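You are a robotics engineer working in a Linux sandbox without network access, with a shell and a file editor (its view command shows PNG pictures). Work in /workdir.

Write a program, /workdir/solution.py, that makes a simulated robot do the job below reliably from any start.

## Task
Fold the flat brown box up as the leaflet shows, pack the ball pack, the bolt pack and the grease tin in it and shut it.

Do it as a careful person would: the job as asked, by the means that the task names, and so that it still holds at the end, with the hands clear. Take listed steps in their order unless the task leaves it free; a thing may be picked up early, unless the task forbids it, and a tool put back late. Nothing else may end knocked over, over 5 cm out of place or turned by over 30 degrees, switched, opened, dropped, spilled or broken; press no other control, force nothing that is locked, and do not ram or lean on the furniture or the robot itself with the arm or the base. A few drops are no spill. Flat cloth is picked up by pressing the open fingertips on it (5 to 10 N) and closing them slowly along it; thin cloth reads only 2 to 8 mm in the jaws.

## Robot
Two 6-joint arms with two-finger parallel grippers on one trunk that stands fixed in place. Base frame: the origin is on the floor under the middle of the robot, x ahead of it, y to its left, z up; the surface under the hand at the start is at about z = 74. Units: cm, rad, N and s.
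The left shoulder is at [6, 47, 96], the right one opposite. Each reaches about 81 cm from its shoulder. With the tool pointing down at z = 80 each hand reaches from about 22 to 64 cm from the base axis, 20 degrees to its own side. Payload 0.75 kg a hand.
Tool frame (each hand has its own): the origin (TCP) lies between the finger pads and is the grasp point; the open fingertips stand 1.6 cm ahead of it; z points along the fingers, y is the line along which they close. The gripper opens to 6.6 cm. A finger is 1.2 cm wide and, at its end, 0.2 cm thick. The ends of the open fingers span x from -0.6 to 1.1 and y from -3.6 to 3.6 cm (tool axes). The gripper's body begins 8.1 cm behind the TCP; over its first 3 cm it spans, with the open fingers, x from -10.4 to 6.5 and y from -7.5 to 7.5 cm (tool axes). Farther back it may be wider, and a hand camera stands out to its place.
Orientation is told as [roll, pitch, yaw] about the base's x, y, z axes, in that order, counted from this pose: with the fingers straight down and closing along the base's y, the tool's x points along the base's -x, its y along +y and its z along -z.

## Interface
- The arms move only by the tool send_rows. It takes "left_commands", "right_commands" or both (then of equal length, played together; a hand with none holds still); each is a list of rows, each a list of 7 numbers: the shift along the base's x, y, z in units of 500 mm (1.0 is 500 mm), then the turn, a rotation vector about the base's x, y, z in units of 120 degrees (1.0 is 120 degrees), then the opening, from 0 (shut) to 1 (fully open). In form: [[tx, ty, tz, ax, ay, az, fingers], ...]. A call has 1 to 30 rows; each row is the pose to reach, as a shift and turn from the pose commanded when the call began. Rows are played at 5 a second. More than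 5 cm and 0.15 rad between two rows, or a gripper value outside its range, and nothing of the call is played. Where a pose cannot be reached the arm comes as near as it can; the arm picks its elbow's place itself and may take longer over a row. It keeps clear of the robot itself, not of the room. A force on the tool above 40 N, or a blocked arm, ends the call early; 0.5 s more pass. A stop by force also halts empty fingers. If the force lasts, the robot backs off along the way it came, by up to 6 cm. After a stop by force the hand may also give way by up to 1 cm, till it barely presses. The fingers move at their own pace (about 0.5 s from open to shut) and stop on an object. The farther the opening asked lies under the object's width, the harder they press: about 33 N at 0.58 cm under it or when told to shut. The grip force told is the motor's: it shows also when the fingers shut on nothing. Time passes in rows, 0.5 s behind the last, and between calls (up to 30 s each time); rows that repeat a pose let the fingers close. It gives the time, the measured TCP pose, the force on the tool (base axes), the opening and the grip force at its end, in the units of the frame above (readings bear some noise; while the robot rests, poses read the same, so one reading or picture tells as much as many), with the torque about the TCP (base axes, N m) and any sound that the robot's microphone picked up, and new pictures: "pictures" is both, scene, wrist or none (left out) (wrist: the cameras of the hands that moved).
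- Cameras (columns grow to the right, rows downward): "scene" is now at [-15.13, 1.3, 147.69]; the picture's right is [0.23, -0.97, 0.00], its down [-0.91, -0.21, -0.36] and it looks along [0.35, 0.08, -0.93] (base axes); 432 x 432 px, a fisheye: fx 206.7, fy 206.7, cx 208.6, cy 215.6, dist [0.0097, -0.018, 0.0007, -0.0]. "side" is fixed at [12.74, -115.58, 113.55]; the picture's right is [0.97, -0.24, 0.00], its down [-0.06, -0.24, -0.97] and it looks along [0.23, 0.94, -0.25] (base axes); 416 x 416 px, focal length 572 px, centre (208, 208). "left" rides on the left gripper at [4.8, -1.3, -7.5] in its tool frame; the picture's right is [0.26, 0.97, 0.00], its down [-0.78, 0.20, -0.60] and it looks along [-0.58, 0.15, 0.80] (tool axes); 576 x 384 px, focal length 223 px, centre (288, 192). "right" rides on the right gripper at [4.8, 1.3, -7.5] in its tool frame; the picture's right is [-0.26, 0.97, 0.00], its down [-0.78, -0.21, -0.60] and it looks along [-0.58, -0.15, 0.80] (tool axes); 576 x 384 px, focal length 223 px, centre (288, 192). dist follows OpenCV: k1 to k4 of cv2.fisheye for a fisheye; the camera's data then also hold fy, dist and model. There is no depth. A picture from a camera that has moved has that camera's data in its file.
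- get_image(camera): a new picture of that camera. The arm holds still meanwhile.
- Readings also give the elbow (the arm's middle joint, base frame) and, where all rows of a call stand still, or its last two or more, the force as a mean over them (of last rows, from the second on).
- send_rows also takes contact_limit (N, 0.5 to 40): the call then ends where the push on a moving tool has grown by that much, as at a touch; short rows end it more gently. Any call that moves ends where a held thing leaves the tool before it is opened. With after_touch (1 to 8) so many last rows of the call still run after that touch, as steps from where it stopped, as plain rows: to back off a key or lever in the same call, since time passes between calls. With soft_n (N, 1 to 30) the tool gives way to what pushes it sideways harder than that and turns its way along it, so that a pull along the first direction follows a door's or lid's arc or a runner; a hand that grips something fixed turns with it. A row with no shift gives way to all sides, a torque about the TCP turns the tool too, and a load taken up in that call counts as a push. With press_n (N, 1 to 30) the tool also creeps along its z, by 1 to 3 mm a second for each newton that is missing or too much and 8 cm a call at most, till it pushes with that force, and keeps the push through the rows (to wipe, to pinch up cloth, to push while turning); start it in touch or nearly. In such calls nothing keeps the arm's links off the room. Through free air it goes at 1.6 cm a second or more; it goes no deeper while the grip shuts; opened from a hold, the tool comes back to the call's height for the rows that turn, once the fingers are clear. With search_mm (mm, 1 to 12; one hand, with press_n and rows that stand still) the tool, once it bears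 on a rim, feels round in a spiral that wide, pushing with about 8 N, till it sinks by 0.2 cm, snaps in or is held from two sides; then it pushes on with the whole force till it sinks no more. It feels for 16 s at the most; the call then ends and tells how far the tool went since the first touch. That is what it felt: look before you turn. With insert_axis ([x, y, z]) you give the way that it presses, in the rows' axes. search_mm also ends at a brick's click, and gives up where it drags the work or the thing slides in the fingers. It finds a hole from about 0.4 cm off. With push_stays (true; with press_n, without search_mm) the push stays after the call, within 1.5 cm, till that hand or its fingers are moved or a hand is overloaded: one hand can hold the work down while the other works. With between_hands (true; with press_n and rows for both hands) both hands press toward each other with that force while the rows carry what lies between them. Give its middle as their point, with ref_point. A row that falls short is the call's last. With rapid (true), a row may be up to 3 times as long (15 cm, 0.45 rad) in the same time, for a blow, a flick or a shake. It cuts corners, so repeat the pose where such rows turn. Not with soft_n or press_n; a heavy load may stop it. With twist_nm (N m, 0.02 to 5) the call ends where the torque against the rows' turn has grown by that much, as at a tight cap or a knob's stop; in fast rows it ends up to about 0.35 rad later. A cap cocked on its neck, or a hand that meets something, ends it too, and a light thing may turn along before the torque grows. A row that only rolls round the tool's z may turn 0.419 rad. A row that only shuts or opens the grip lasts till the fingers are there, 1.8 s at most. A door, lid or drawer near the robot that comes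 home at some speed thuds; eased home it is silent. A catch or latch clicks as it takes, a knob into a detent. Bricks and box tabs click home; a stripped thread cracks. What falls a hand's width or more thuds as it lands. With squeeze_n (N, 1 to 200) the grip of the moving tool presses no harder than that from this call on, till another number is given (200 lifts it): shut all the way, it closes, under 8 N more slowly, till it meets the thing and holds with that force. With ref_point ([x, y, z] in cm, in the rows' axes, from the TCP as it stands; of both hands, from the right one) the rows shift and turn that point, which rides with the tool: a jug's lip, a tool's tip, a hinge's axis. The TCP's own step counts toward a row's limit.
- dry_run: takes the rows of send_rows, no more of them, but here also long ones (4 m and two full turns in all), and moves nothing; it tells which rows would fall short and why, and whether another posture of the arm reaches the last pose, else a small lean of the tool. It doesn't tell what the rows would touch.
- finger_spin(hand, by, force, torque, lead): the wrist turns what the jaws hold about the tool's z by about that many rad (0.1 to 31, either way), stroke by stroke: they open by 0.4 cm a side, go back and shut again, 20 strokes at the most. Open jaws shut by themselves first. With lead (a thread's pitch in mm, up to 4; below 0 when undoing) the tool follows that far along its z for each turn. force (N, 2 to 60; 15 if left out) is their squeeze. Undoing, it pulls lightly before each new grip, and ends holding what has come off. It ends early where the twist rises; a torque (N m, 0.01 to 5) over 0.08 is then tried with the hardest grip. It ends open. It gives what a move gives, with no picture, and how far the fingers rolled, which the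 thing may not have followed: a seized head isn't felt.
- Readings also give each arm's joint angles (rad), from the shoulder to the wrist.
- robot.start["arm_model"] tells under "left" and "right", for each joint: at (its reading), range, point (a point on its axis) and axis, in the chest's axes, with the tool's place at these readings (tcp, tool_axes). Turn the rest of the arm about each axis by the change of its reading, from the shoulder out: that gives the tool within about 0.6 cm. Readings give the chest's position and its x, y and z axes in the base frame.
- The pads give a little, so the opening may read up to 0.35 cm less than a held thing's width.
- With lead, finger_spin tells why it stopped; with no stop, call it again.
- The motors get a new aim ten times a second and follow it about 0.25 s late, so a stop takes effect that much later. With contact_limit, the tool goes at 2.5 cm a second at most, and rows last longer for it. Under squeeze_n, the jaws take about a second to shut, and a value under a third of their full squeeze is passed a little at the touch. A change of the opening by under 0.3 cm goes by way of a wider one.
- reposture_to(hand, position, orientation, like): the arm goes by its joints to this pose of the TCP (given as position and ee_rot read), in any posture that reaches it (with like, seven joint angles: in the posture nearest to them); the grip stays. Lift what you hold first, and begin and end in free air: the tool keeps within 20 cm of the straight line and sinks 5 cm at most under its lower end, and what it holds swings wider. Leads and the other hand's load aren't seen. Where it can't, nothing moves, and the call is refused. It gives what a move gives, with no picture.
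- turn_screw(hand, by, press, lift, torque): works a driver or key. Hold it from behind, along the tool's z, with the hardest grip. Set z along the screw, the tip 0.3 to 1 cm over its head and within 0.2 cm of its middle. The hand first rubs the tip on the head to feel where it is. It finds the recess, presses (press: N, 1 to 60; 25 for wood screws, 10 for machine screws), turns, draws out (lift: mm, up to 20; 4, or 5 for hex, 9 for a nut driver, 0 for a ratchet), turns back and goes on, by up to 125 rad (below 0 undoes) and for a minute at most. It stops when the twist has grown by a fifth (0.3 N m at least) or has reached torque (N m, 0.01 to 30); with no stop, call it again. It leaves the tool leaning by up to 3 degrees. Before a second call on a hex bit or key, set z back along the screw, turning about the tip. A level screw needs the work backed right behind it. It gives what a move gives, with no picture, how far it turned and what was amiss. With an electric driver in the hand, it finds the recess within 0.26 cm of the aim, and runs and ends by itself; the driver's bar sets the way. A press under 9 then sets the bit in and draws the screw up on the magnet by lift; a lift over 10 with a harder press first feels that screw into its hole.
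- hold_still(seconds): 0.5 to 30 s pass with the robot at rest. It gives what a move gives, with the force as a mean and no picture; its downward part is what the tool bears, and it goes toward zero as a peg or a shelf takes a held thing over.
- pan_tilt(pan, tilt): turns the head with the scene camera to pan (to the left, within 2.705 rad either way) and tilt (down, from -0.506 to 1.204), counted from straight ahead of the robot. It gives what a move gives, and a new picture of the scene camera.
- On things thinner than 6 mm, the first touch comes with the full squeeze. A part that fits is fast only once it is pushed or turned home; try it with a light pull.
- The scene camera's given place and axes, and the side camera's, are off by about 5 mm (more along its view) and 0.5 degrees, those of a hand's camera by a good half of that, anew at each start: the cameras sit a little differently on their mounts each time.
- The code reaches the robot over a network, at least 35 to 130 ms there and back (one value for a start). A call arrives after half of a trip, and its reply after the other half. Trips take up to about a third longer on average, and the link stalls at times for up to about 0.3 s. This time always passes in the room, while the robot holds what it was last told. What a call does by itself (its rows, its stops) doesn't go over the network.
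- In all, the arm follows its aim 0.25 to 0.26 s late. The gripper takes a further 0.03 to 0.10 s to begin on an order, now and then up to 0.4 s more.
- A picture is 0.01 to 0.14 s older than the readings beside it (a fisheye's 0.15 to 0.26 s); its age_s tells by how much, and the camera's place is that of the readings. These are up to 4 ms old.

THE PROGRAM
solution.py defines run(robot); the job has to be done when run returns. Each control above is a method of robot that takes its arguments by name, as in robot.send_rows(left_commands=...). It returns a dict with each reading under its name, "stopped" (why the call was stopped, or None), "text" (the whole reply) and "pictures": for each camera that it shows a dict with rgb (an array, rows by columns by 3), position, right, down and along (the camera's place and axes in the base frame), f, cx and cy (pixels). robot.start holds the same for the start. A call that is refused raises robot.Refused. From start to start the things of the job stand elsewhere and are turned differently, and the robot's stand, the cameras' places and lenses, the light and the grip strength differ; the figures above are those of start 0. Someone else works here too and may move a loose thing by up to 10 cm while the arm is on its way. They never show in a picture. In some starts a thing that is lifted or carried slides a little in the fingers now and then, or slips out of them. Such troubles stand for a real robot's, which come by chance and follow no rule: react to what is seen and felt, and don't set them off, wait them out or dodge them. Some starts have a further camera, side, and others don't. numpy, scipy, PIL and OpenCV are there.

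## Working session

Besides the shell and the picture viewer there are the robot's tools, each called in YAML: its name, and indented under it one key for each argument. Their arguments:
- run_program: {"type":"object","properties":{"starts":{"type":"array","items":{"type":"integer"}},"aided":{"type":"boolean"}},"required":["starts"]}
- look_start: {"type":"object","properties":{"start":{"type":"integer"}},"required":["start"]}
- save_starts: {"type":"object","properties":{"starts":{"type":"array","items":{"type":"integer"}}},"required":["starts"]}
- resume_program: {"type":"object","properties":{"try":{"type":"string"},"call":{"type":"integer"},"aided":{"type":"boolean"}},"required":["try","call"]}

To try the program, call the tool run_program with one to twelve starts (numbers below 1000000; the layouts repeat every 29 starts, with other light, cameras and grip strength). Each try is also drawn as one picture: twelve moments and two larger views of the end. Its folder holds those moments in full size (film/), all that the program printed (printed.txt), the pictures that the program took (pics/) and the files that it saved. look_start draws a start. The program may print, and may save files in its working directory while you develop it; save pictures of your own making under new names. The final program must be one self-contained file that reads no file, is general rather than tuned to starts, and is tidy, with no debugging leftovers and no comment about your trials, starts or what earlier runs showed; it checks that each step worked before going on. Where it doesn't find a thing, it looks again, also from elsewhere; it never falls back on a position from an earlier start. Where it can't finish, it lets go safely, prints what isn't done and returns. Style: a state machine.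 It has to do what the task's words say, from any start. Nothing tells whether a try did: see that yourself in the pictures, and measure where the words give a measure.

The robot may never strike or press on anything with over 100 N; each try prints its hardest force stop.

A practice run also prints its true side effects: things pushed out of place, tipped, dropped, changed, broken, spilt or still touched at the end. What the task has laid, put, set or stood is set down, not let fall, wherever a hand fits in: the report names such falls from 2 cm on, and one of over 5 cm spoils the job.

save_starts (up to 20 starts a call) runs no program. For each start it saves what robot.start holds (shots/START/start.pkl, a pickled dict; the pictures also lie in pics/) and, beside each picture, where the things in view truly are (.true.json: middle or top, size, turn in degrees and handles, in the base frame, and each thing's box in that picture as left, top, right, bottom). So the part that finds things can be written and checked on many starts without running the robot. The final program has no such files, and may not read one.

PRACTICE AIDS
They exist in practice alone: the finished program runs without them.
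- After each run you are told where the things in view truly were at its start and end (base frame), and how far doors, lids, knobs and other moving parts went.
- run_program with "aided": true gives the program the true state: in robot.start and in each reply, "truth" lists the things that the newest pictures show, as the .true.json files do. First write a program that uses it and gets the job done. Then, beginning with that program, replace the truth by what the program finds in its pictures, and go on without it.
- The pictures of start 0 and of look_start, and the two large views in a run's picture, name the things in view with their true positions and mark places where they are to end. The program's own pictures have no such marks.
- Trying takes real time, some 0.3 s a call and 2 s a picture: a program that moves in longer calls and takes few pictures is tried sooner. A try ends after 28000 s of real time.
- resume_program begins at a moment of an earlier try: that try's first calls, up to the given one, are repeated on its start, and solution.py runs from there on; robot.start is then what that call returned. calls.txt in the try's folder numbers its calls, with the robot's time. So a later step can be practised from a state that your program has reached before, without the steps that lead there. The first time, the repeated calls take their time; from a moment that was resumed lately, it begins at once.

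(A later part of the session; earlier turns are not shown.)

run_program:
  starts: [0]
  aided: true

```text
start 0: the program ran to its end; ended at 22 s after 11 calls; force stops 0; side effects: none; picture: runs/002_start0/film.png
truly, at the start (base frame, cm): flat brown box middle [39.0, -2.7, 74.1], turned 152.0 degrees; ball pack middle [36.6, 17.8, 75.0], turned -179.0 degrees; flat brown box inside top [38.9, -2.8, 74.3], turned 152.0 degrees; bolt pack middle [42.8, 33.5, 75.0], turned -44.0 degrees; grease tin middle [50.2, 20.5, 75.0], turned -164.0 degrees; flat brown box back wall middle [33.9, -12.2, 74.1], turned to -0.0 degrees (shut 90.0, open 0.0); flat brown box right back ear middle [24.0, -6.9, 74.1], turned to 0.0 degrees (shut 90.0, open 0.0); flat brown box right side middle [29.0, 2.6, 74.1], turned to -0.0 degrees (shut 90.0, open 0.0); flat brown box left back ear middle [44.0, -17.5, 74.1], turned to 0.0 degrees (shut 90.0, open 0.0); flat brown box lid middle [29.1, -21.3, 74.1], turned to -0.0 degrees (shut 90.0, open 0.0); flat brown box left side middle [49.0, -8.0, 74.1], turned to -0.0 degrees (shut 90.0, open 0.0); flat brown box right lid wing middle [19.9, -16.8, 74.1], turned to 0.0 degrees (shut 90.0, open 0.0); flat brown box left lid wing middle [38.0, -26.4, 74.1], turned to 0.0 degrees (shut 90.0, open 0.0); flat brown box front wall middle [44.1, 6.9, 74.1], turned to -0.0 degrees (shut 90.0, open 0.0); flat brown box right front ear middle [34.1, 12.1, 74.1], turned to -0.0 degrees (shut 90.0, open 0.0); flat brown box wall top middle [45.5, 9.5, 74.1], turned to -0.0 degrees (shut 90.0, open 0.0)
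truly, at the end (base frame, cm): flat brown box middle [39.0, -2.7, 74.1], turned 152.0 degrees; ball pack middle [36.6, 17.8, 75.0], turned -179.0 degrees; flat brown box inside top [38.9, -2.8, 74.3], turned 152.0 degrees; bolt pack middle [42.8, 33.5, 75.0], turned -44.0 degrees; grease tin middle [50.2, 20.5, 75.0], turned -164.0 degrees; flat brown box left lid wing middle [38.0, -26.4, 74.1], turned to 0.0 degrees (shut 90.0, open 0.0); flat brown box lid flap middle [24.5, -30.0, 74.1], turned to 0.0 degrees (shut 90.0, open 0.0); flat brown box lid middle [29.1, -21.3, 74.1], turned to -0.0 degrees (shut 90.0, open 0.0); flat brown box left back ear middle [44.0, -17.5, 74.1], turned to 0.0 degrees (shut 90.0, open 0.0); flat brown box back wall middle [33.9, -12.2, 74.1], turned to -0.0 degrees (shut 90.0, open 0.0); flat brown box right front ear middle [34.1, 12.1, 74.1], turned to -0.0 degrees (shut 90.0, open 0.0); flat brown box right lid wing middle [19.9, -16.8, 74.1], turned to 0.0 degrees (shut 90.0, open 0.0); flat brown box inner wall middle [46.9, 12.1, 74.1], turned to -0.0 degrees (shut 90.0, open 0.0); flat brown box wall top middle [45.5, 9.5, 74.1], turned to -0.0 degrees (shut 90.0, open 0.0); flat brown box front wall middle [44.1, 6.9, 74.1], turned to -0.0 degrees (shut 90.0, open 0.0); flat brown box right back ear middle [24.0, -6.9, 74.1], turned to 0.0 degrees (shut 90.0, open 0.0)
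truly, parts that move: flat brown box back wall turns from 90 (shut) to 0 (open) degrees: -0 at the start, -0 to -0 on the way, -0 at the end; flat brown box right back ear turns from 90 (shut) to 0 (open) degrees: 0 at the start, 0 to 0 on the way, 0 at the end; flat brown box right side turns from 90 (shut) to 0 (open) degrees: -0 at the start, -0 to -0 on the way, -0 at the end; flat brown box left back ear turns from 90 (shut) to 0 (open) degrees: 0 at the start, 0 to 0 on the way, 0 at the end; flat brown box lid turns from 90 (shut) to 0 (open) degrees: -0 at the start, -0 to -0 on the way, -0 at the end; flat brown box left side turns from 90 (shut) to 0 (open) degrees: -0 at the start, -0 to -0 on the way, -0 at the end; flat brown box right lid wing turns from 90 (shut) to 0 (open) degrees: 0 at the start, 0 to 0 on the way, 0 at the end; flat brown box left lid wing turns from 90 (shut) to 0 (open) degrees: 0 at the start, 0 to 0 on the way, 0 at the end
': 'bolt pack', 'centre': [42.8, 33.5, 75.0], 'size': [5.6, 3.4, 2.0], 'yaw': -44.0, 'tilt': 0, 'foot_top_z': [74.0, 76.0]}
{'name': 'grease tin', 'centre': [50.2, 20.5, 75.0], 'size': [5.4, 5.4, 2.1], 'yaw': -164.0, 'tilt': 0, 'foot_top_z': [74.0, 76.1]}
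{'name': 'flat brown box left lid wing', 'centre': [38.0, -26.4, 74.1], 'handles': [[38.9, -28.3, 74.1]], 'moves': 'turns', 'axis': [-0.47, -0.88, 0.0], 'pivot': [36.3, -25.2, 74.1], 'now': 0.0, 'shut_open': [90.0, 0.0]}
{'name': 'flat brown box lid flap', 'centre': [24.5, -30.0, 74.1], 'handles': [[23.8, -31.3, 74.1]], 'moves': 'turns', 'axis': [-0.88, 0.47, 0.0], 'pivot': [25.5, -28.1, 74.1], 'now': 0.0, 'shut_open': [90.0, 0.0]}
{'name': 'flat brown box lid', 'centre': [29.1, -21.3, 74.1], 'moves': 'turns', 'axis': [-0.88, 0.47, 0.0], 'pivot': [32.7, -14.6, 74.1], 'now': -0.0, 'shut_open': [90.0, 0.0]}
{'name': 'flat brown box left back ear', 'centre': [44.0, -17.5, 74.1], 'handles': [[42.0, -19.0, 74.1]], 'moves': 'turns', 'axis': [-0.88, 0.47, 0.0], 'pivot': [45.4, -14.9, 74.1], 'now': 0.0, 'shut_open': [90.0, 0.0]}
{'name': 'flat brown box back wall', 'centre': [33.9, -12.2, 74.1], 'moves': 'turns', 'axis': [-0.88, 0.47, 0.0], 'pivot': [35.2, -9.9, 74.1], 'now': -0.0, 'shut_open': [90.0, 0.0]}
{'name': 'flat brown box right front ear', 'centre': [34.1, 12.1, 74.1], 'handles': [[35.5, 13.9, 74.1]], 'moves': 'turns', 'axis': [0.88, -0.47, 0.0], 'pivot': [32.7, 9.6, 74.1], 'now': -0.0, 'shut_open': [90.0, 0.0]}
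{'name': 'flat brown box right lid wing', 'centre': [19.9, -16.8, 74.1], 'handles': [[17.9, -17.1, 74.1]], 'moves': 'turns', 'axis': [0.47, 0.88, 0.0], 'pivot': [21.9, -17.5, 74.1], 'now': 0.0, 'shut_open': [90.0, 0.0]}
{'name': 'flat brown box inner wall', 'centre': [46.9, 12.1, 74.1], 'handles': [[47.7, 13.7, 74.1]], 'moves': 'turns', 'axis': [0.88, -0.47, 0.0], 'pivot': [45.7, 9.8, 74.1], 'now': -0.0, 'shut_open': [90.0, 0.0]}
{'name': 'flat brown box wall top', 'centre': [45.5, 9.5, 74.1], 'moves': 'turns', 'axis': [0.88, -0.47, 0.0], 'pivot': [45.3, 9.2, 74.1], 'now': -0.0, 'shut_open': [90.0, 0.0]}
{'name': 'flat brown box front wall', 'centre': [44.1, 6.9, 74.1], 'moves': 'turns', 'axis': [0.88, -0.47, 0.0], 'pivot': [42.9, 4.5, 74.1], 'now': -0.0, 'shut_open': [90.0, 0.0]}
{'name': 'flat brown box right back ear', 'centre': [24.0, -6.9, 74.1], 'handles': [[23.3, -9.1, 74.1]], 'moves': 'turns', 'axis': [-0.88, 0.47, 0.0], 'pivot': [25.3, -4.2, 74.1], 'now': 0.0, 'shut_open': [90.0, 0.0]}
```

```bash
cd /workdir; ls -R runs/002_start0 | head -80; cat runs/002_start0/calls.txt; grep -v "^{'name" runs/002_start0/printed.txt | head -60; grep "^{'name" runs/002_start0/printed.txt | sed "s/, 'box'.*//" | sed 's/}$//' | sort -u
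```

```text
runs/002_start0:
calls.txt
film
film.png
pics
printed.txt
solution.py

runs/002_start0/film:
00_0s.png
01_0s.png
02_6s.png
03_6s.png
04_11s.png
05_11s.png
06_19s.png
07_19s.png
08_22s.png
09_22s.png
10_22s.png
11_22s.png

runs/002_start0/pics:
000_left.json
000_left.png
000_right.json
000_right.png
000_scene.json
000_scene.png
000_side.json
000_side.png
001_right.json
001_right.png
002_right.json
002_right.png
003_right.json
003_right.png
005_right.json
005_right.png
006_right.json
006_right.png
007_right.json
007_right.png
009_right.json
009_right.png
010_right.json
010_right.png
011_left.json
011_left.png
011_scene.json
011_scene.png
012_left.json
012_left.png
012_scene.json
012_scene.png
013_side.json
013_side.png
1 2.0 s send_rows
2 3.8 s send_rows
3 5.5 s send_rows
4 7.4 s send_rows
5 9.0 s send_rows
6 11.4 s send_rows
7 13.4 s send_rows
8 16.2 s send_rows
9 19.0 s send_rows
10 21.7 s send_rows
11 21.8 s get_image
right [50, -14, 100] [0, -0.6, 0]
clock: 2.0
left_position: [42.77, 35.1, 102.01]
left_ee_rot: [0.009, 0.018, -0.002]
left_ft_force: [-1.7, 0.1, -0.9]
left_moment: [-0.04, -0.08, -0.02]
left_grip_width: 6.58
left_finger_force: 0.1
left_joint angles: [0.316, 0.11, 0.0, 1.567, -0.003, 1.485, 0.312]
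left_elbow: [15.01, 43.96, 125.47]
right_position: [49.93, -13.99, 99.02]
right_ee_rot: [-0.01, -0.581, 0.025]
right_ft_force: [6.9, 6.4, 0.5]
right_moment: [-0.07, 0.06, 0.01]
right_grip_width: 6.6
right_finger_force: 0.1
right_joint angles: [0.785, 0.4, 0.0, 1.36, -0.475, 1.0, 0.946]
right_elbow: [18.1, -35.08, 121.31]
right joints allow a turn about the tool's z of: [2.094, -4.014]
chest position: [-0.0, 0.0, 96.01]
chest axes: [[1.0, 0.0, 0.0], [0.0, 1.0, 0.0], [0.0, 0.0, 1.0]]
head pan, tilt: [0.23, 1.201]
['stopped', 'text', 'clock', 'left_position', 'left_ee_rot', 'left_ft_force', 'left_moment', 'left_grip_width', 'left_finger_force', 'left_joint angles', 'left_elbow', 'right_position', 'right_ee_rot', 'right_ft_force', 'right_moment', 'right_grip_width', 'right_finger_force', 'right_joint angles', 'right_elbow', "right joints allow a turn about the tool's z of", 'chest position', 'chest axes', 'head pan, tilt', 'truth', 'pictures']
right [56, -6, 98] [0, -0.5, 0]
clock: 3.8
left_position: [42.78, 35.11, 102.02]
left_ee_rot: [0.011, 0.018, -0.002]
left_ft_force: [-1.1, 0.8, -0.5]
left_moment: [-0.01, -0.04, 0.0]
left_grip_width: 6.58
left_finger_force: 0.1
left_joint angles: [0.316, 0.11, 0.0, 1.567, -0.003, 1.485, 0.312]
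left_elbow: [15.01, 43.96, 125.47]
right_position: [56.17, -6.43, 97.55]
right_ee_rot: [-0.004, -0.497, 0.0]
right_ft_force: [-3.9, -4.5, -0.2]
right_moment: [0.06, -0.07, -0.06]
right_grip_width: 6.6
right_finger_force: 0.0
right_joint angles: [0.785, 1.023, 0.0, 0.258, -0.347, 1.501, 0.747]
right_elbow: [26.4, -26.69, 106.29]
right joints allow a turn about the tool's z of: [2.269, -3.665]
chest position: [-0.0, 0.0, 96.01]
chest axes: [[1.0, 0.0, 0.0], [0.0, 1.0, 0.0], [0.0, 0.0, 1.0]]
head pan, tilt: [0.23, 1.201]
['stopped', 'text', 'clock', 'left_position', 'left_ee_rot', 'left_ft_force', 'left_moment', 'left_grip_width', 'left_finger_force', 'left_joint angles', 'left_elbow', 'right_position', 'right_ee_rot', 'right_ft_force', 'right_moment', 'right_grip_width', 'right_finger_force', 'right_joint angles', 'right_elbow', "right joints allow a turn about the tool's z of", 'chest position', 'chest axes', 'head pan, tilt', 'truth', 'pictures']
right [56, -18, 98] [0, -0.5, 0]
clock: 5.5
left_position: [42.78, 35.1, 102.03]
left_ee_rot: [0.011, 0.018, -0.002]
left_ft_force: [-0.8, -0.1, -1.0]
left_moment: [-0.02, -0.08, -0.01]
left_grip_width: 6.58
left_finger_force: 0.0
left_joint angles: [0.316, 0.11, 0.0, 1.566, -0.003, 1.485, 0.312]
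left_elbow: [15.01, 43.96, 125.47]
right_position: [56.09, -17.9, 96.89]
right_ee_rot: [-0.007, -0.484, 0.005]
right_ft_force: [8.2, 6.9, 1.1]
right_moment: [-0.06, 0.02, -0.07]
{'name': 'ball pack', 'centre': [36.6, 17.8, 75.0], 'size': [5.4, 3.8, 2.0], 'yaw': -179.0, 'tilt': 0, 'foot_top_z': [74.0, 76.0]
{'name': 'bolt pack', 'centre': [42.8, 33.5, 75.0], 'size': [5.6, 3.4, 2.0], 'yaw': -44.0, 'tilt': 0, 'foot_top_z': [74.0, 76.0]
{'name': 'flat brown box back wall', 'centre': [33.9, -12.2, 74.1], 'moves': 'turns', 'axis': [-0.88, 0.47, 0.0], 'pivot': [35.2, -9.9, 74.1], 'now': -0.0, 'shut_open': [90.0, 0.0]
{'name': 'flat brown box front wall', 'centre': [44.1, 6.9, 74.1], 'moves': 'turns', 'axis': [0.88, -0.47, 0.0], 'pivot': [42.9, 4.5, 74.1], 'now': -0.0, 'shut_open': [90.0, 0.0]
{'name': 'flat brown box inner wall', 'centre': [46.9, 12.1, 74.1], 'handles': [[47.7, 13.7, 74.1]], 'moves': 'turns', 'axis': [0.88, -0.47, 0.0], 'pivot': [45.7, 9.8, 74.1], 'now': -0.0, 'shut_open': [90.0, 0.0]
{'name': 'flat brown box inside', 'top': [38.9, -2.8, 74.3], 'size': [14.6, 12.6], 'yaw': 152.0
{'name': 'flat brown box left back ear', 'centre': [44.0, -17.5, 74.1], 'handles': [[42.0, -19.0, 74.1]], 'moves': 'turns', 'axis': [-0.88, 0.47, 0.0], 'pivot': [45.4, -14.9, 74.1], 'now': 0.0, 'shut_open': [90.0, 0.0]
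{'name': 'flat brown box left front ear', 'centre': [54.1, 1.5, 74.1], 'handles': [[54.2, 4.0, 74.1]], 'moves': 'turns', 'axis': [0.88, -0.47, 0.0], 'pivot': [52.7, -1.1, 74.1], 'now': -0.0, 'shut_open': [90.0, 0.0]
{'name': 'flat brown box left lid wing', 'centre': [38.0, -26.4, 74.1], 'handles': [[38.9, -28.3, 74.1]], 'moves': 'turns', 'axis': [-0.47, -0.88, 0.0], 'pivot': [36.3, -25.2, 74.1], 'now': 0.0, 'shut_open': [90.0, 0.0]
{'name': 'flat brown box left side', 'centre': [49.0, -8.0, 74.1], 'moves': 'turns', 'axis': [-0.47, -0.88, 0.0], 'pivot': [46.7, -6.7, 74.1], 'now': -0.0, 'shut_open': [90.0, 0.0]
{'name': 'flat brown box lid flap', 'centre': [24.5, -30.0, 74.1], 'handles': [[23.8, -31.3, 74.1]], 'moves': 'turns', 'axis': [-0.88, 0.47, 0.0], 'pivot': [25.5, -28.1, 74.1], 'now': 0.0, 'shut_open': [90.0, 0.0]
{'name': 'flat brown box lid', 'centre': [29.1, -21.3, 74.1], 'moves': 'turns', 'axis': [-0.88, 0.47, 0.0], 'pivot': [32.7, -14.6, 74.1], 'now': -0.0, 'shut_open': [90.0, 0.0]
{'name': 'flat brown box right back ear', 'centre': [24.0, -6.9, 74.1], 'handles': [[23.3, -9.1, 74.1]], 'moves': 'turns', 'axis': [-0.88, 0.47, 0.0], 'pivot': [25.3, -4.2, 74.1], 'now': 0.0, 'shut_open': [90.0, 0.0]
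{'name': 'flat brown box right front ear', 'centre': [34.1, 12.1, 74.1], 'handles': [[35.5, 13.9, 74.1]], 'moves': 'turns', 'axis': [0.88, -0.47, 0.0], 'pivot': [32.7, 9.6, 74.1], 'now': -0.0, 'shut_open': [90.0, 0.0]
{'name': 'flat brown box right lid wing', 'centre': [19.9, -16.8, 74.1], 'handles': [[17.9, -17.1, 74.1]], 'moves': 'turns', 'axis': [0.47, 0.88, 0.0], 'pivot': [21.9, -17.5, 74.1], 'now': 0.0, 'shut_open': [90.0, 0.0]
{'name': 'flat brown box right side', 'centre': [29.0, 2.6, 74.1], 'moves': 'turns', 'axis': [0.47, 0.88, 0.0], 'pivot': [31.4, 1.4, 74.1], 'now': -0.0, 'shut_open': [90.0, 0.0]
{'name': 'flat brown box wall top', 'centre': [45.5, 9.5, 74.1], 'moves': 'turns', 'axis': [0.88, -0.47, 0.0], 'pivot': [45.3, 9.2, 74.1], 'now': -0.0, 'shut_open': [90.0, 0.0]
{'name': 'flat brown box', 'centre': [39.0, -2.7, 74.1], 'size': [17.3, 16.3, 0.3], 'yaw': 152.0, 'tilt': 0, 'foot_top_z': [74.0, 74.3]
{'name': 'glue stick', 'centre': [75.0, 16.0, 78.8], 'size': [2.5, 2.4, 9.7], 'yaw': -90.0, 'tilt': 0, 'foot_top_z': [74.0, 83.7]
{'name': 'grease tin', 'centre': [50.2, 20.5, 75.0], 'size': [5.4, 5.4, 2.1], 'yaw': -164.0, 'tilt': 0, 'foot_top_z': [74.0, 76.1]
{'name': 'leaflet', 'centre': [69.1, -15.0, 87.3], 'size': [42.0, 19.3, 26.5], 'yaw': -90.0, 'tilt': 0, 'foot_top_z': [74.0, 100.5]
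```

```bash
cd /workdir; python3 - <<'E'
from PIL import Image
for n in ['001','002','003','005','006','007','009']:
    Image.open(f'runs/002_start0/pics/{n}_right.png').rotate(180).resize((1440,960),Image.LANCZOS).save(f'v/r{n}.png')
E
```

```text
(no output)
```

View /workdir/v/r001.png

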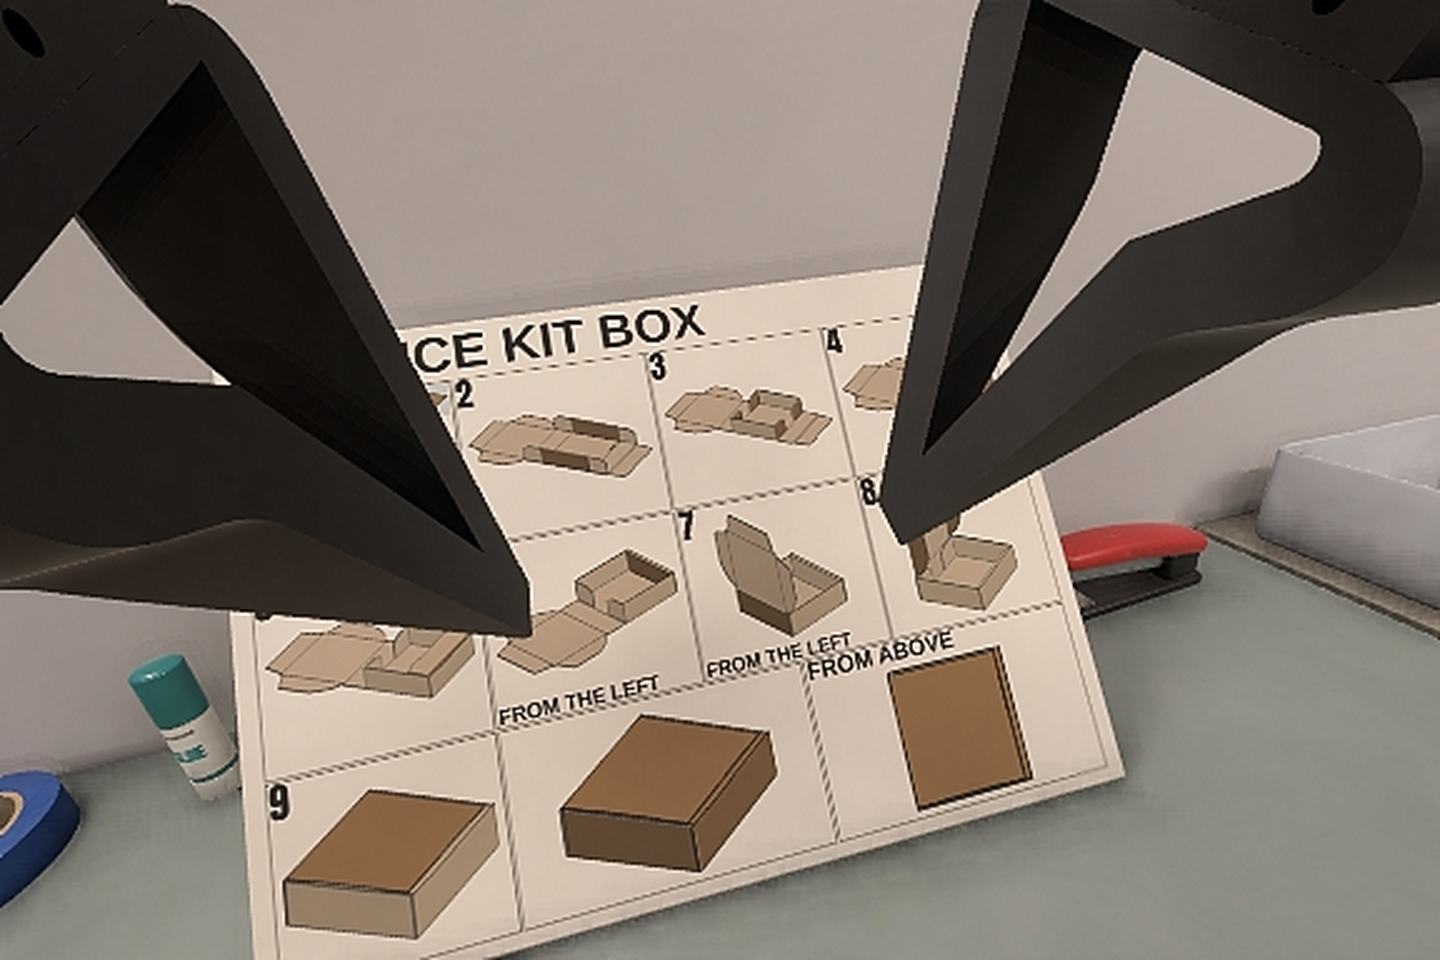

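View /workdir/v/r003.png

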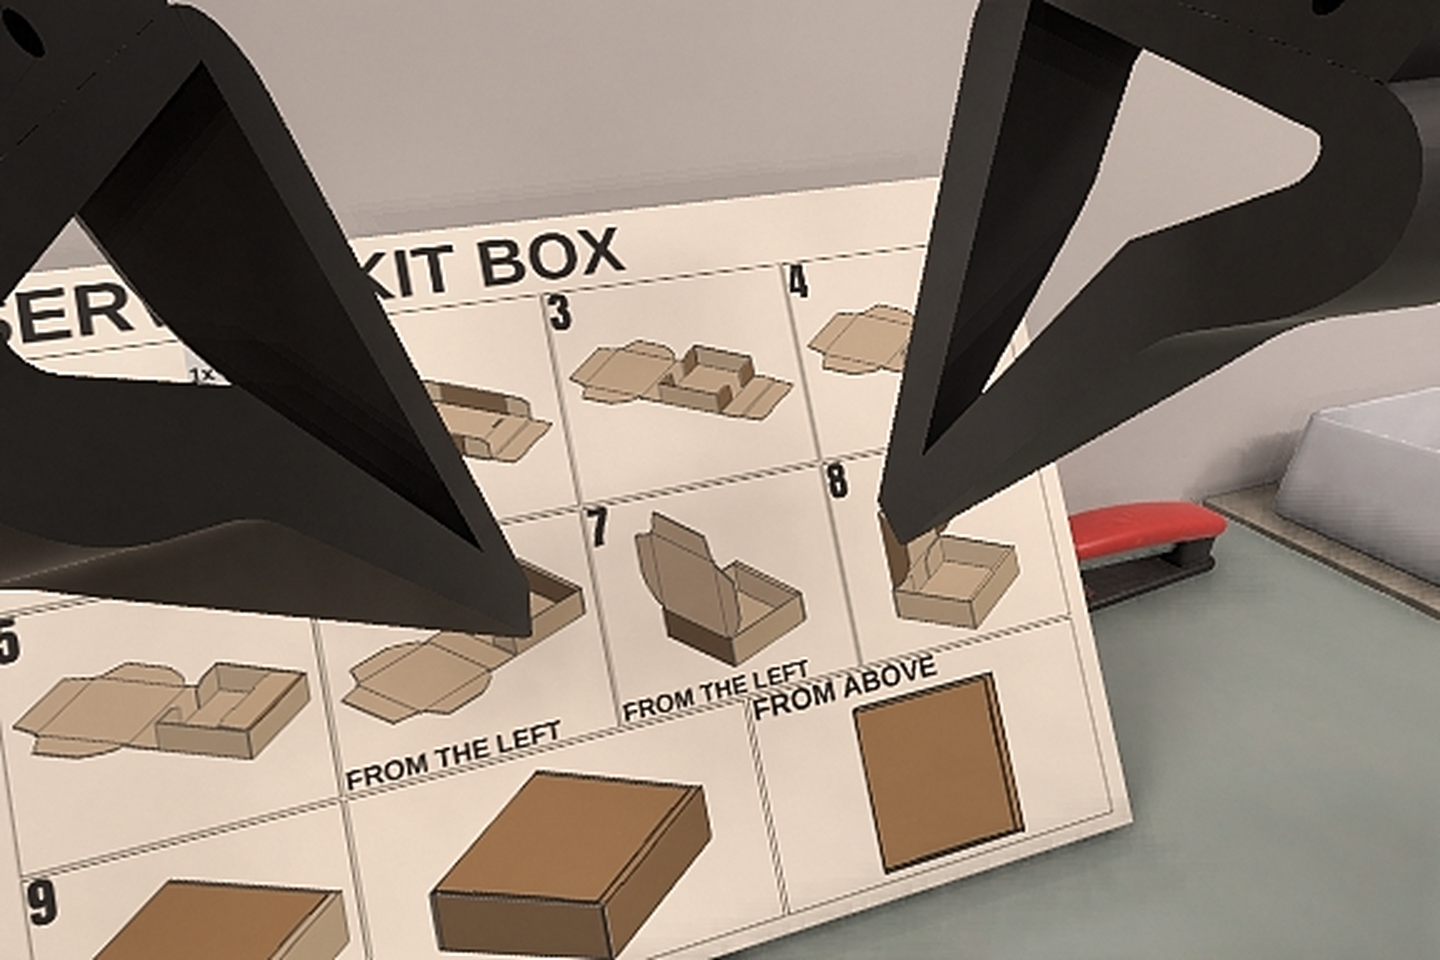

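```bash
cd /workdir; cat > tools.py <<'E'
import numpy as np, json, cv2
from PIL import Image
def load(path):
    c=json.load(open(path[:-4]+'.json')); c={k:(np.array(v) if isinstance(v,list) else v) for k,v in c.items()}
    c['rgb']=np.array(Image.open(path).convert('RGB')); return c
def project(c,P):
    d=np.asarray(P,float)-c['position']
    x,y,z=d@c['right'],d@c['down'],d@c['along']
    if c.get('model')=='fisheye':
        r=np.hypot(x,y); th=np.arctan2(r,z); k=c['dist']
        td=th*(1+k[0]*th**2+k[1]*th**4+k[2]*th**6+k[3]*th**8)
        s=td/np.maximum(r,1e-9)
        return np.stack([c['cx']+c['f']*s*x,c['cy']+c['fy']*s*y],-1)
    z=np.where(z<0.1,np.nan,z)
    return np.stack([c['cx']+c['f']*x/z,c['cy']+c['f']*y/z],-1)
def ortho(c,o,ex,ey,xr,yr,s):
    xs=np.arange(xr[0],xr[1],1/s); ys=np.arange(yr[1],yr[0],-1/s)
    X,Y=np.meshgrid(xs,ys)
    P=np.array(o)+X[...,None]*np.array(ex)+Y[...,None]*np.array(ey)
    uv=np.nan_to_num(project(c,P),nan=-10).astype(np.float32)-0.5
    return cv2.remap(c['rgb'],uv[...,0],uv[...,1],cv2.INTER_CUBIC)
E
python3 - <<'E'
from tools import *
a=np.radians(152); u=np.array([np.cos(a),np.sin(a),0]); v=np.array([-np.sin(a),np.cos(a),0])
ims=[]
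for n in ['007_right','009_right','011_left','010_right']:
    c=load(f'runs/002_start0/pics/{n}.png')
    im=ortho(c,[39,-2.7,74.3],v,-u,(-23,35),(-16,16),15)
    for x in range(-20,35,5): cv2.line(im,(int((x+23)*15),0),(int((x+23)*15),8),(255,0,0),1)
    ims.append(im)
Image.fromarray(np.vstack([np.hstack(ims[:2]),np.hstack(ims[2:])])).save('v/o.png')
a=Image.open('v/r005.png').resize((900,600)); b=Image.open('v/r006.png').resize((900,600))
W=Image.new('RGB',(1800,600)); W.paste(a,(0,0)); W.paste(b,(900,0)); W.save('v/l2.png')
E
```

```text
(no output)
```

View /workdir/v/o.png

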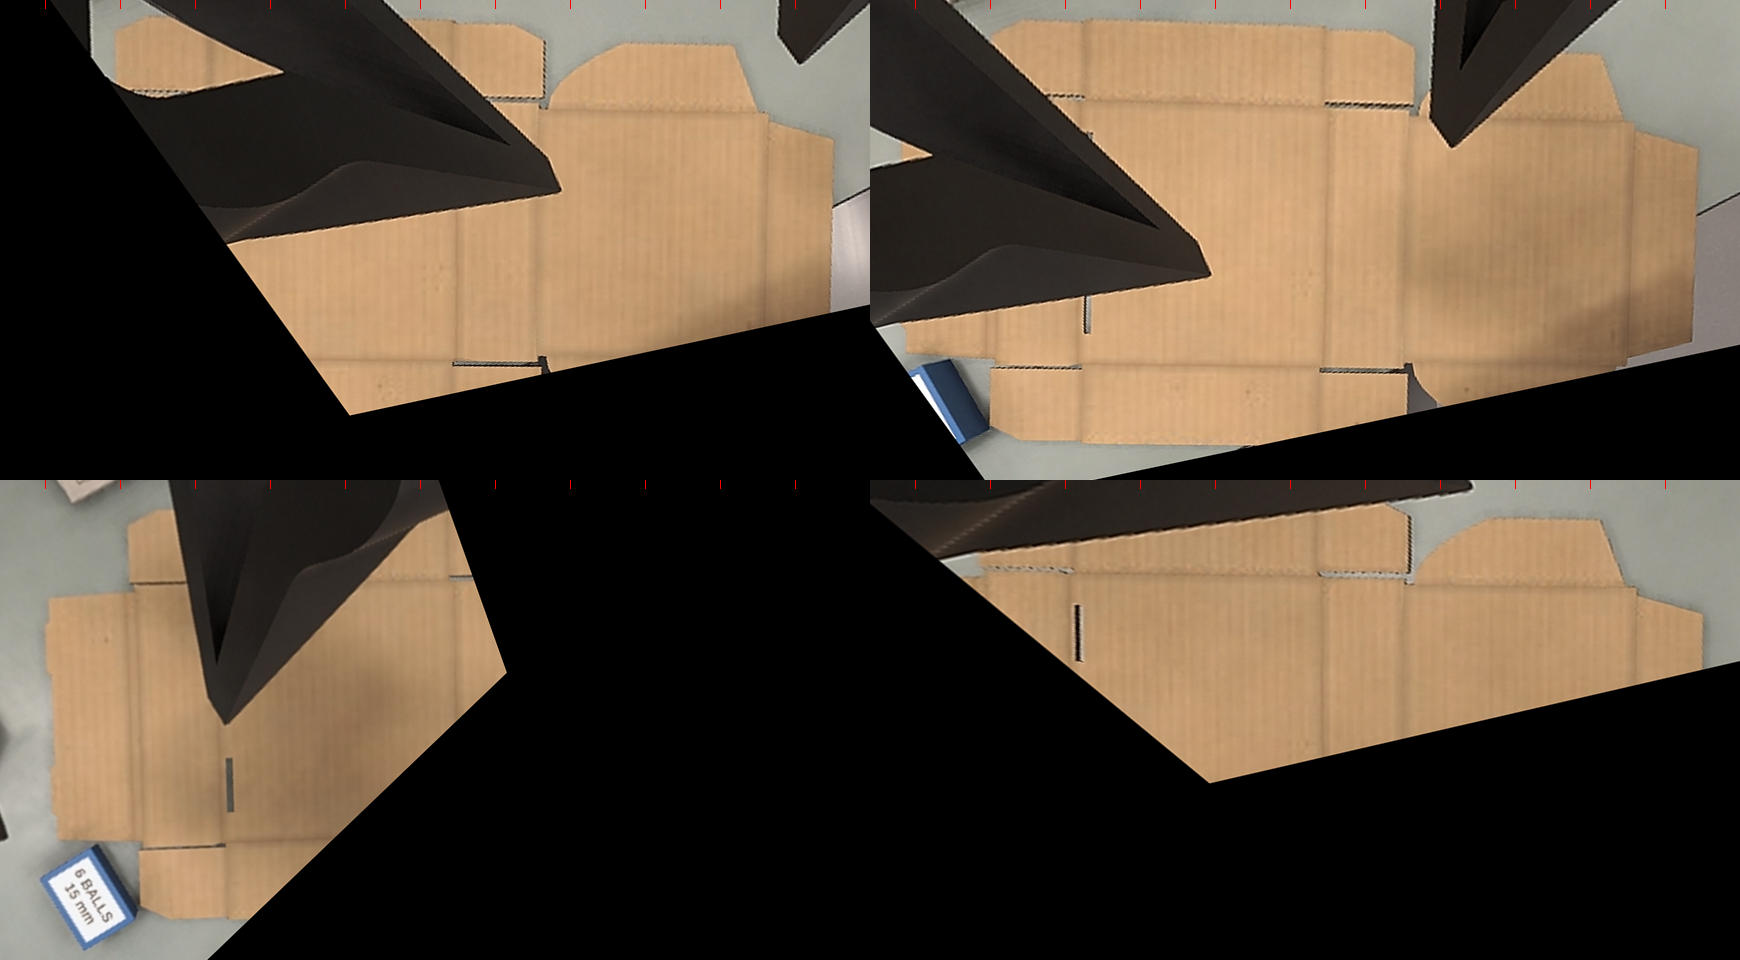

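View /workdir/v/l2.png

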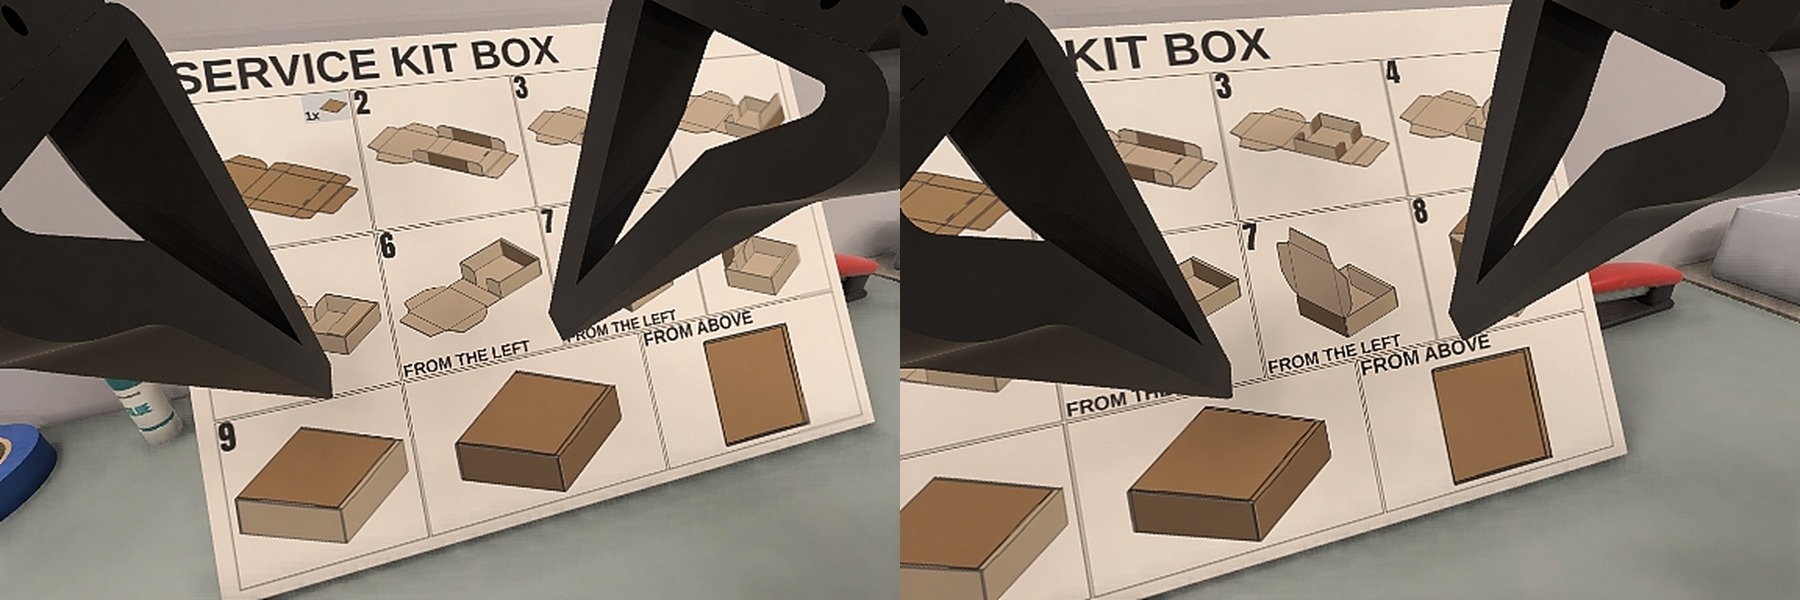

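```bash
cd /workdir; python3 - <<'E'
from tools import *
import glob,pickle
ims=[]
for i in range(20):
    c=load(f'shots/{i}/pics/000_scene.png')
    im=ortho(c,[0,0,74.],[0,-1,0],[1,0,0],(-50,60),(5,80),4)
    for x in range(10,80,10): cv2.line(im,(0,int((80-x)*4)),(14,int((80-x)*4)),(255,0,0),1)
    cv2.line(im,(0,240),(440,240),(255,255,0),1)
    cv2.line(im,(200,0),(200,300),(255,255,0),1)
    cv2.putText(im,str(i),(5,295),0,0.6,(255,255,255),2)
    ims.append(im)
    s=pickle.load(open(f'shots/{i}/start.pkl','rb'))
    d={}
    for f in glob.glob(f'/workdir/shots/{i}/pics/*.true.json'):
        for t in json.load(open(f))['things']: d[t['name']]=t
    print(i,s['left_position'],s['right_position'],s['head pan, tilt'],c['position'],c['rgb'].shape[:2],c['f'],s['pictures']['left']['f'],s['pictures']['right']['rgb'].shape[:2],d.get('leaflet',{}).get('centre'),d.get('leaflet',{}).get('yaw'),s['chest position'])
Image.fromarray(np.vstack([np.hstack(ims[k*4:k*4+4]) for k in range(5)])).save('v/o.png')
E
```

```text
0 [42.79, 35.08, 102.0] [34.18, -8.31, 98.67] [0.23, 1.201] [-15.13   1.3  147.69] (432, 432) 206.7 223.1 (384, 576) None None [-0.0, 0.0, 96.01]
1 [30.88, 17.33, 105.17] [27.36, -9.37, 105.21] [0.112, 0.946] [-13.24   0.83 149.38] (432, 432) 206.7 223.1 (384, 576) None None [-0.02, -0.0, 95.99]
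2 [45.9, 34.44, 96.97] [27.99, -6.77, 94.33] [0.358, 1.079] [-14.49   2.32 148.44] (432, 432) 206.7 223.1 (384, 576) None None [0.0, 0.01, 96.0]
3 [38.05, 28.45, 105.9] [28.03, -6.88, 104.35] [-0.333, 0.897] [-13.33  -2.55 149.76] (432, 432) 206.7 223.1 (384, 576) None None [-0.0, -0.01, 96.02]
4 [37.72, 17.97, 100.77] [32.72, -13.3, 104.75] [0.031, 1.201] [-14.98   0.17 147.69] (432, 432) 206.7 223.1 (384, 576) None None [-0.01, -0.0, 96.0]
5 [36.68, 20.0, 101.7] [37.09, -19.09, 99.76] [0.379, 0.632] [-12.31   3.34 151.99] (432, 432) 206.7 223.1 (384, 576) None None [0.0, 0.0, 96.0]
6 [40.65, 39.08, 106.26] [34.97, -3.6, 99.94] [-0.162, 1.183] [-14.92  -0.95 147.79] (432, 432) 206.7 223.1 (384, 576) [64.7, -12.1, 87.3] -89.0 [0.01, -0.0, 96.0]
7 [36.03, 21.05, 98.32] [34.18, -8.38, 98.01] [0.419, 1.07] [-14.59   2.72 148.49] (432, 432) 206.7 223.1 (384, 576) None None [-0.02, 0.0, 96.0]
8 [38.8, 15.22, 97.37] [36.63, -19.97, 99.77] [-0.616, 1.042] [-15.09  -3.97 148.68] (432, 432) 206.7 223.1 (384, 576) [64.3, -19.5, 87.3] -92.0 [0.01, -0.0, 95.99]
9 [37.95, 34.07, 97.66] [28.55, 2.08, 94.16] [0.569, 1.201] [-15.88   3.07 147.68] (432, 432) 206.7 223.1 (384, 576) None None [-0.0, -0.01, 96.01]
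10 [43.1, 30.4, 102.95] [28.53, -4.16, 105.61] [0.387, 0.588] [-12.21   3.46 152.4 ] (432, 432) 206.7 223.1 (384, 576) None None [-0.0, -0.0, 96.01]
11 [37.11, 30.9, 107.38] [34.67, -5.99, 100.95] [-0.038, 0.953] [-13.25  -0.29 149.33] (432, 432) 206.7 223.1 (384, 576) None None [0.01, 0.01, 96.01]
12 [40.08, 23.49, 102.52] [28.24, -5.41, 94.31] [0.229, 1.082] [-14.28   1.49 148.41] (432, 432) 206.7 223.1 (384, 576) None None [-0.0, 0.01, 96.01]
13 [35.86, 21.46, 99.22] [27.61, -8.36, 104.58] [0.304, 1.063] [-14.27   2.01 148.55] (432, 432) 206.7 223.1 (384, 576) None None [0.0, -0.0, 96.01]
14 [30.39, 18.29, 107.23] [32.95, -12.54, 101.34] [-0.372, 1.15] [-15.02  -2.22 147.98] (432, 432) 206.7 223.1 (384, 576) None None [0.01, 0.0, 96.01]
15 [40.19, 20.52, 96.86] [27.67, -8.2, 105.99] [0.349, 0.946] [-13.66   2.55 149.37] (432, 432) 206.7 223.1 (384, 576) None None [-0.0, 0.0, 96.0]
16 [35.95, 21.27, 97.27] [32.5, -13.83, 104.18] [-0.471, 1.07] [-14.73  -3.04 148.5 ] (432, 432) 206.7 223.1 (384, 576) None None [-0.02, -0.0, 96.01]
17 [37.99, 29.54, 100.26] [34.67, -6.0, 101.24] [-0.187, 0.74] [-12.26  -1.6  151.04] (432, 432) 206.7 223.1 (384, 576) None None [-0.0, -0.0, 96.0]
18 [36.01, 21.19, 105.47] [34.66, -5.98, 98.0] [0.117, 0.724] [-12.1    1.   151.18] (432, 432) 206.7 223.1 (384, 576) None None [0.01, -0.0, 96.0]
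19 [36.89, 19.57, 102.27] [33.9, -9.58, 99.9] [0.353, 0.826] [-13.03   2.83 150.32] (432, 432) 206.7 223.1 (384, 576) [64.3, -18.7, 87.3] -89.0 [-0.0, 0.02, 95.99]
```

View /workdir/v/o.png

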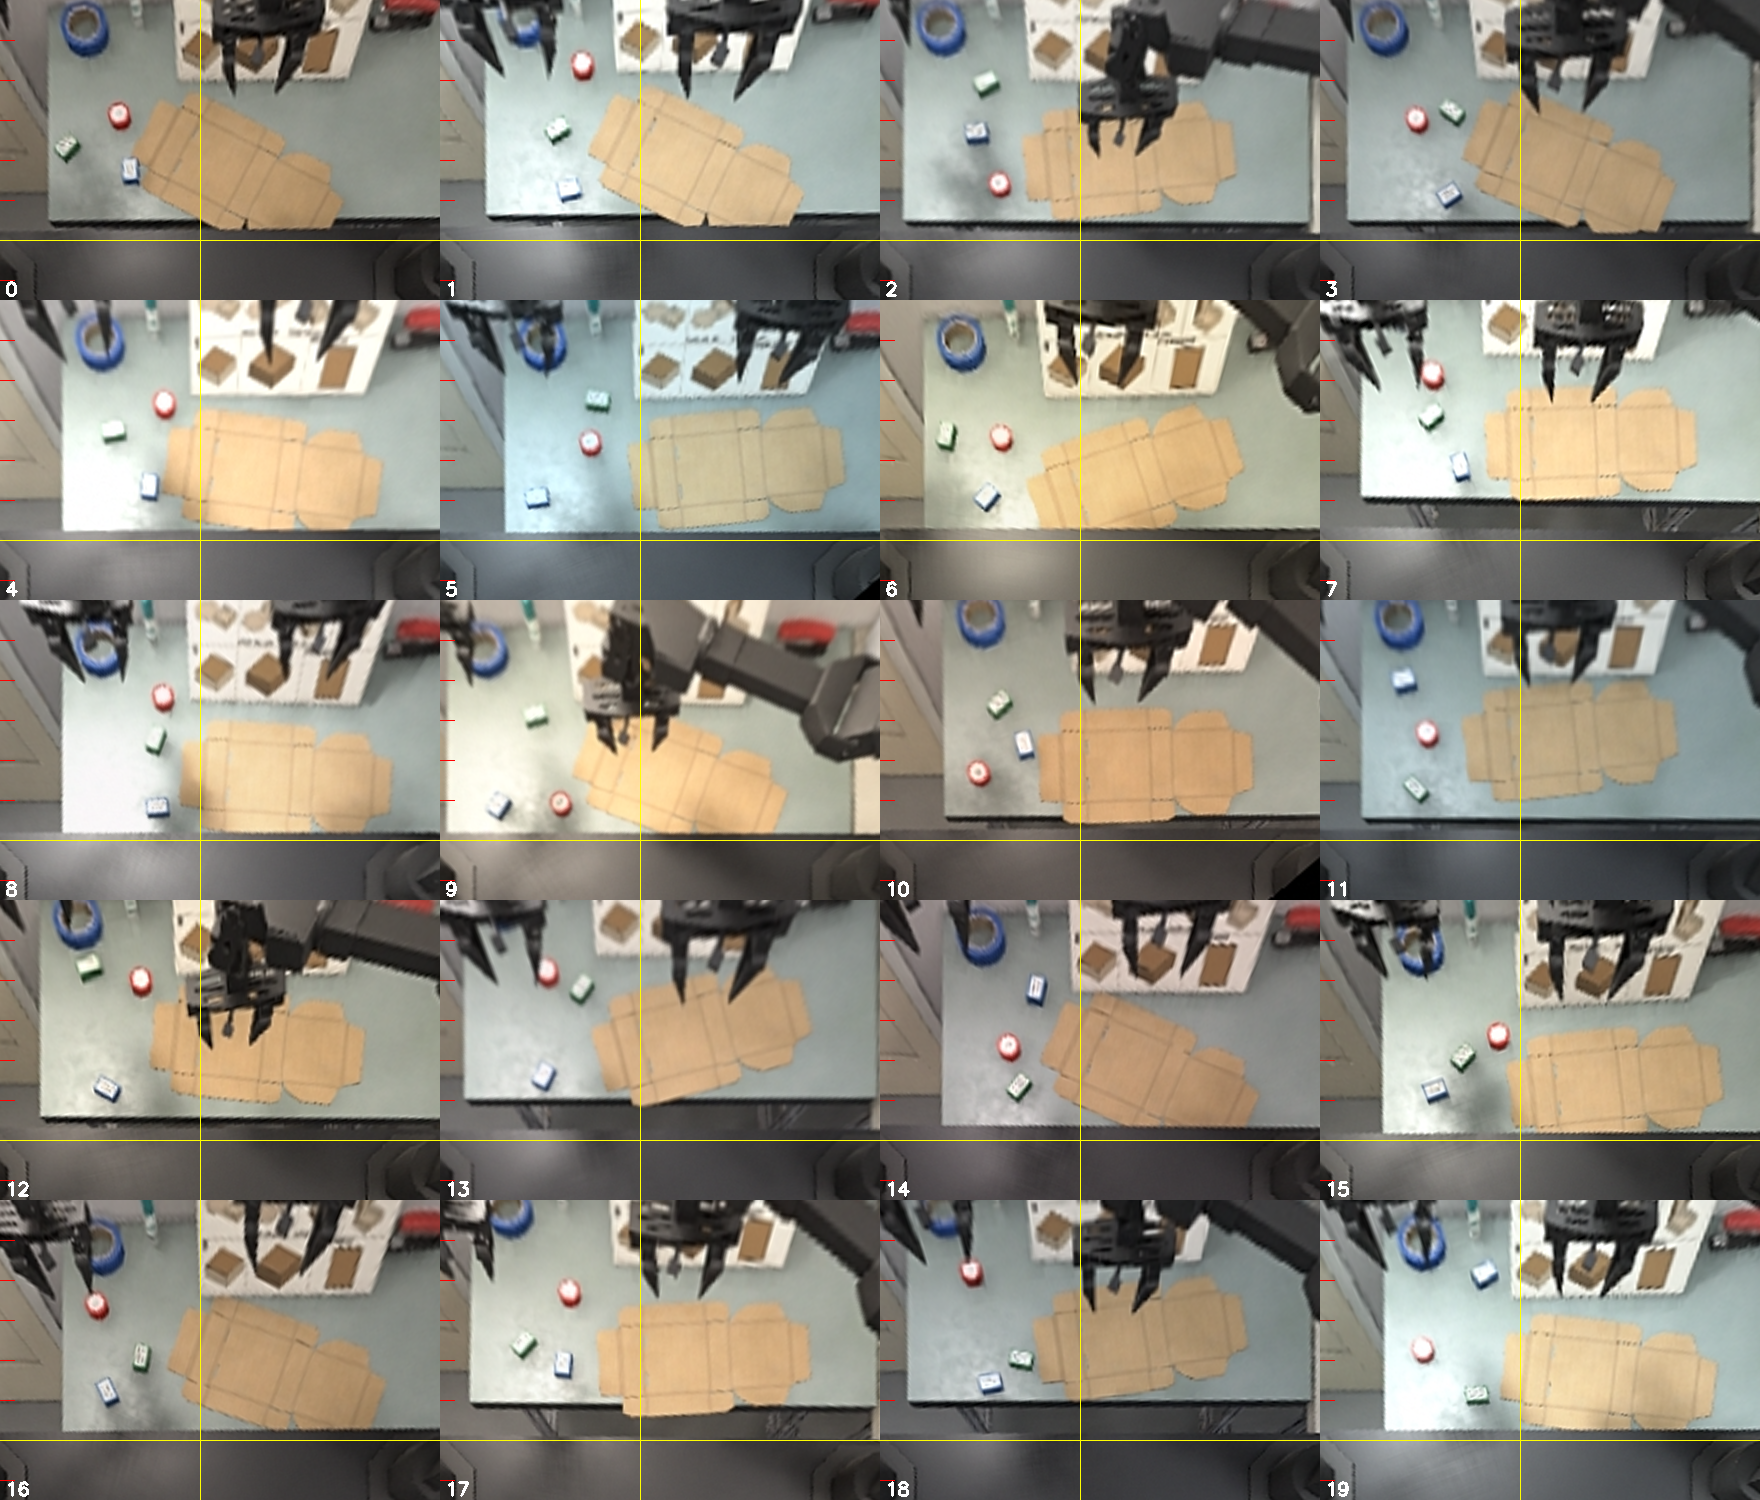

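```bash
cd /workdir; python3 - <<'E'
from tools import *
ims=[]
for p in ['shots/0/pics/000_side.png','shots/13/pics/000_side.png']:
    c=load(p)
    im=cv2.resize(c['rgb'],None,fx=2,fy=2,interpolation=cv2.INTER_CUBIC)
    im=(255*(im/255.)**0.6).astype(np.uint8)
    ims.append(im)
    print(c['position'])
Image.fromarray(np.hstack(ims)).save('v/o.png')
E
```

```text
[  12.74 -115.58  113.55]
[  -4.33 -116.56  135.83]
```

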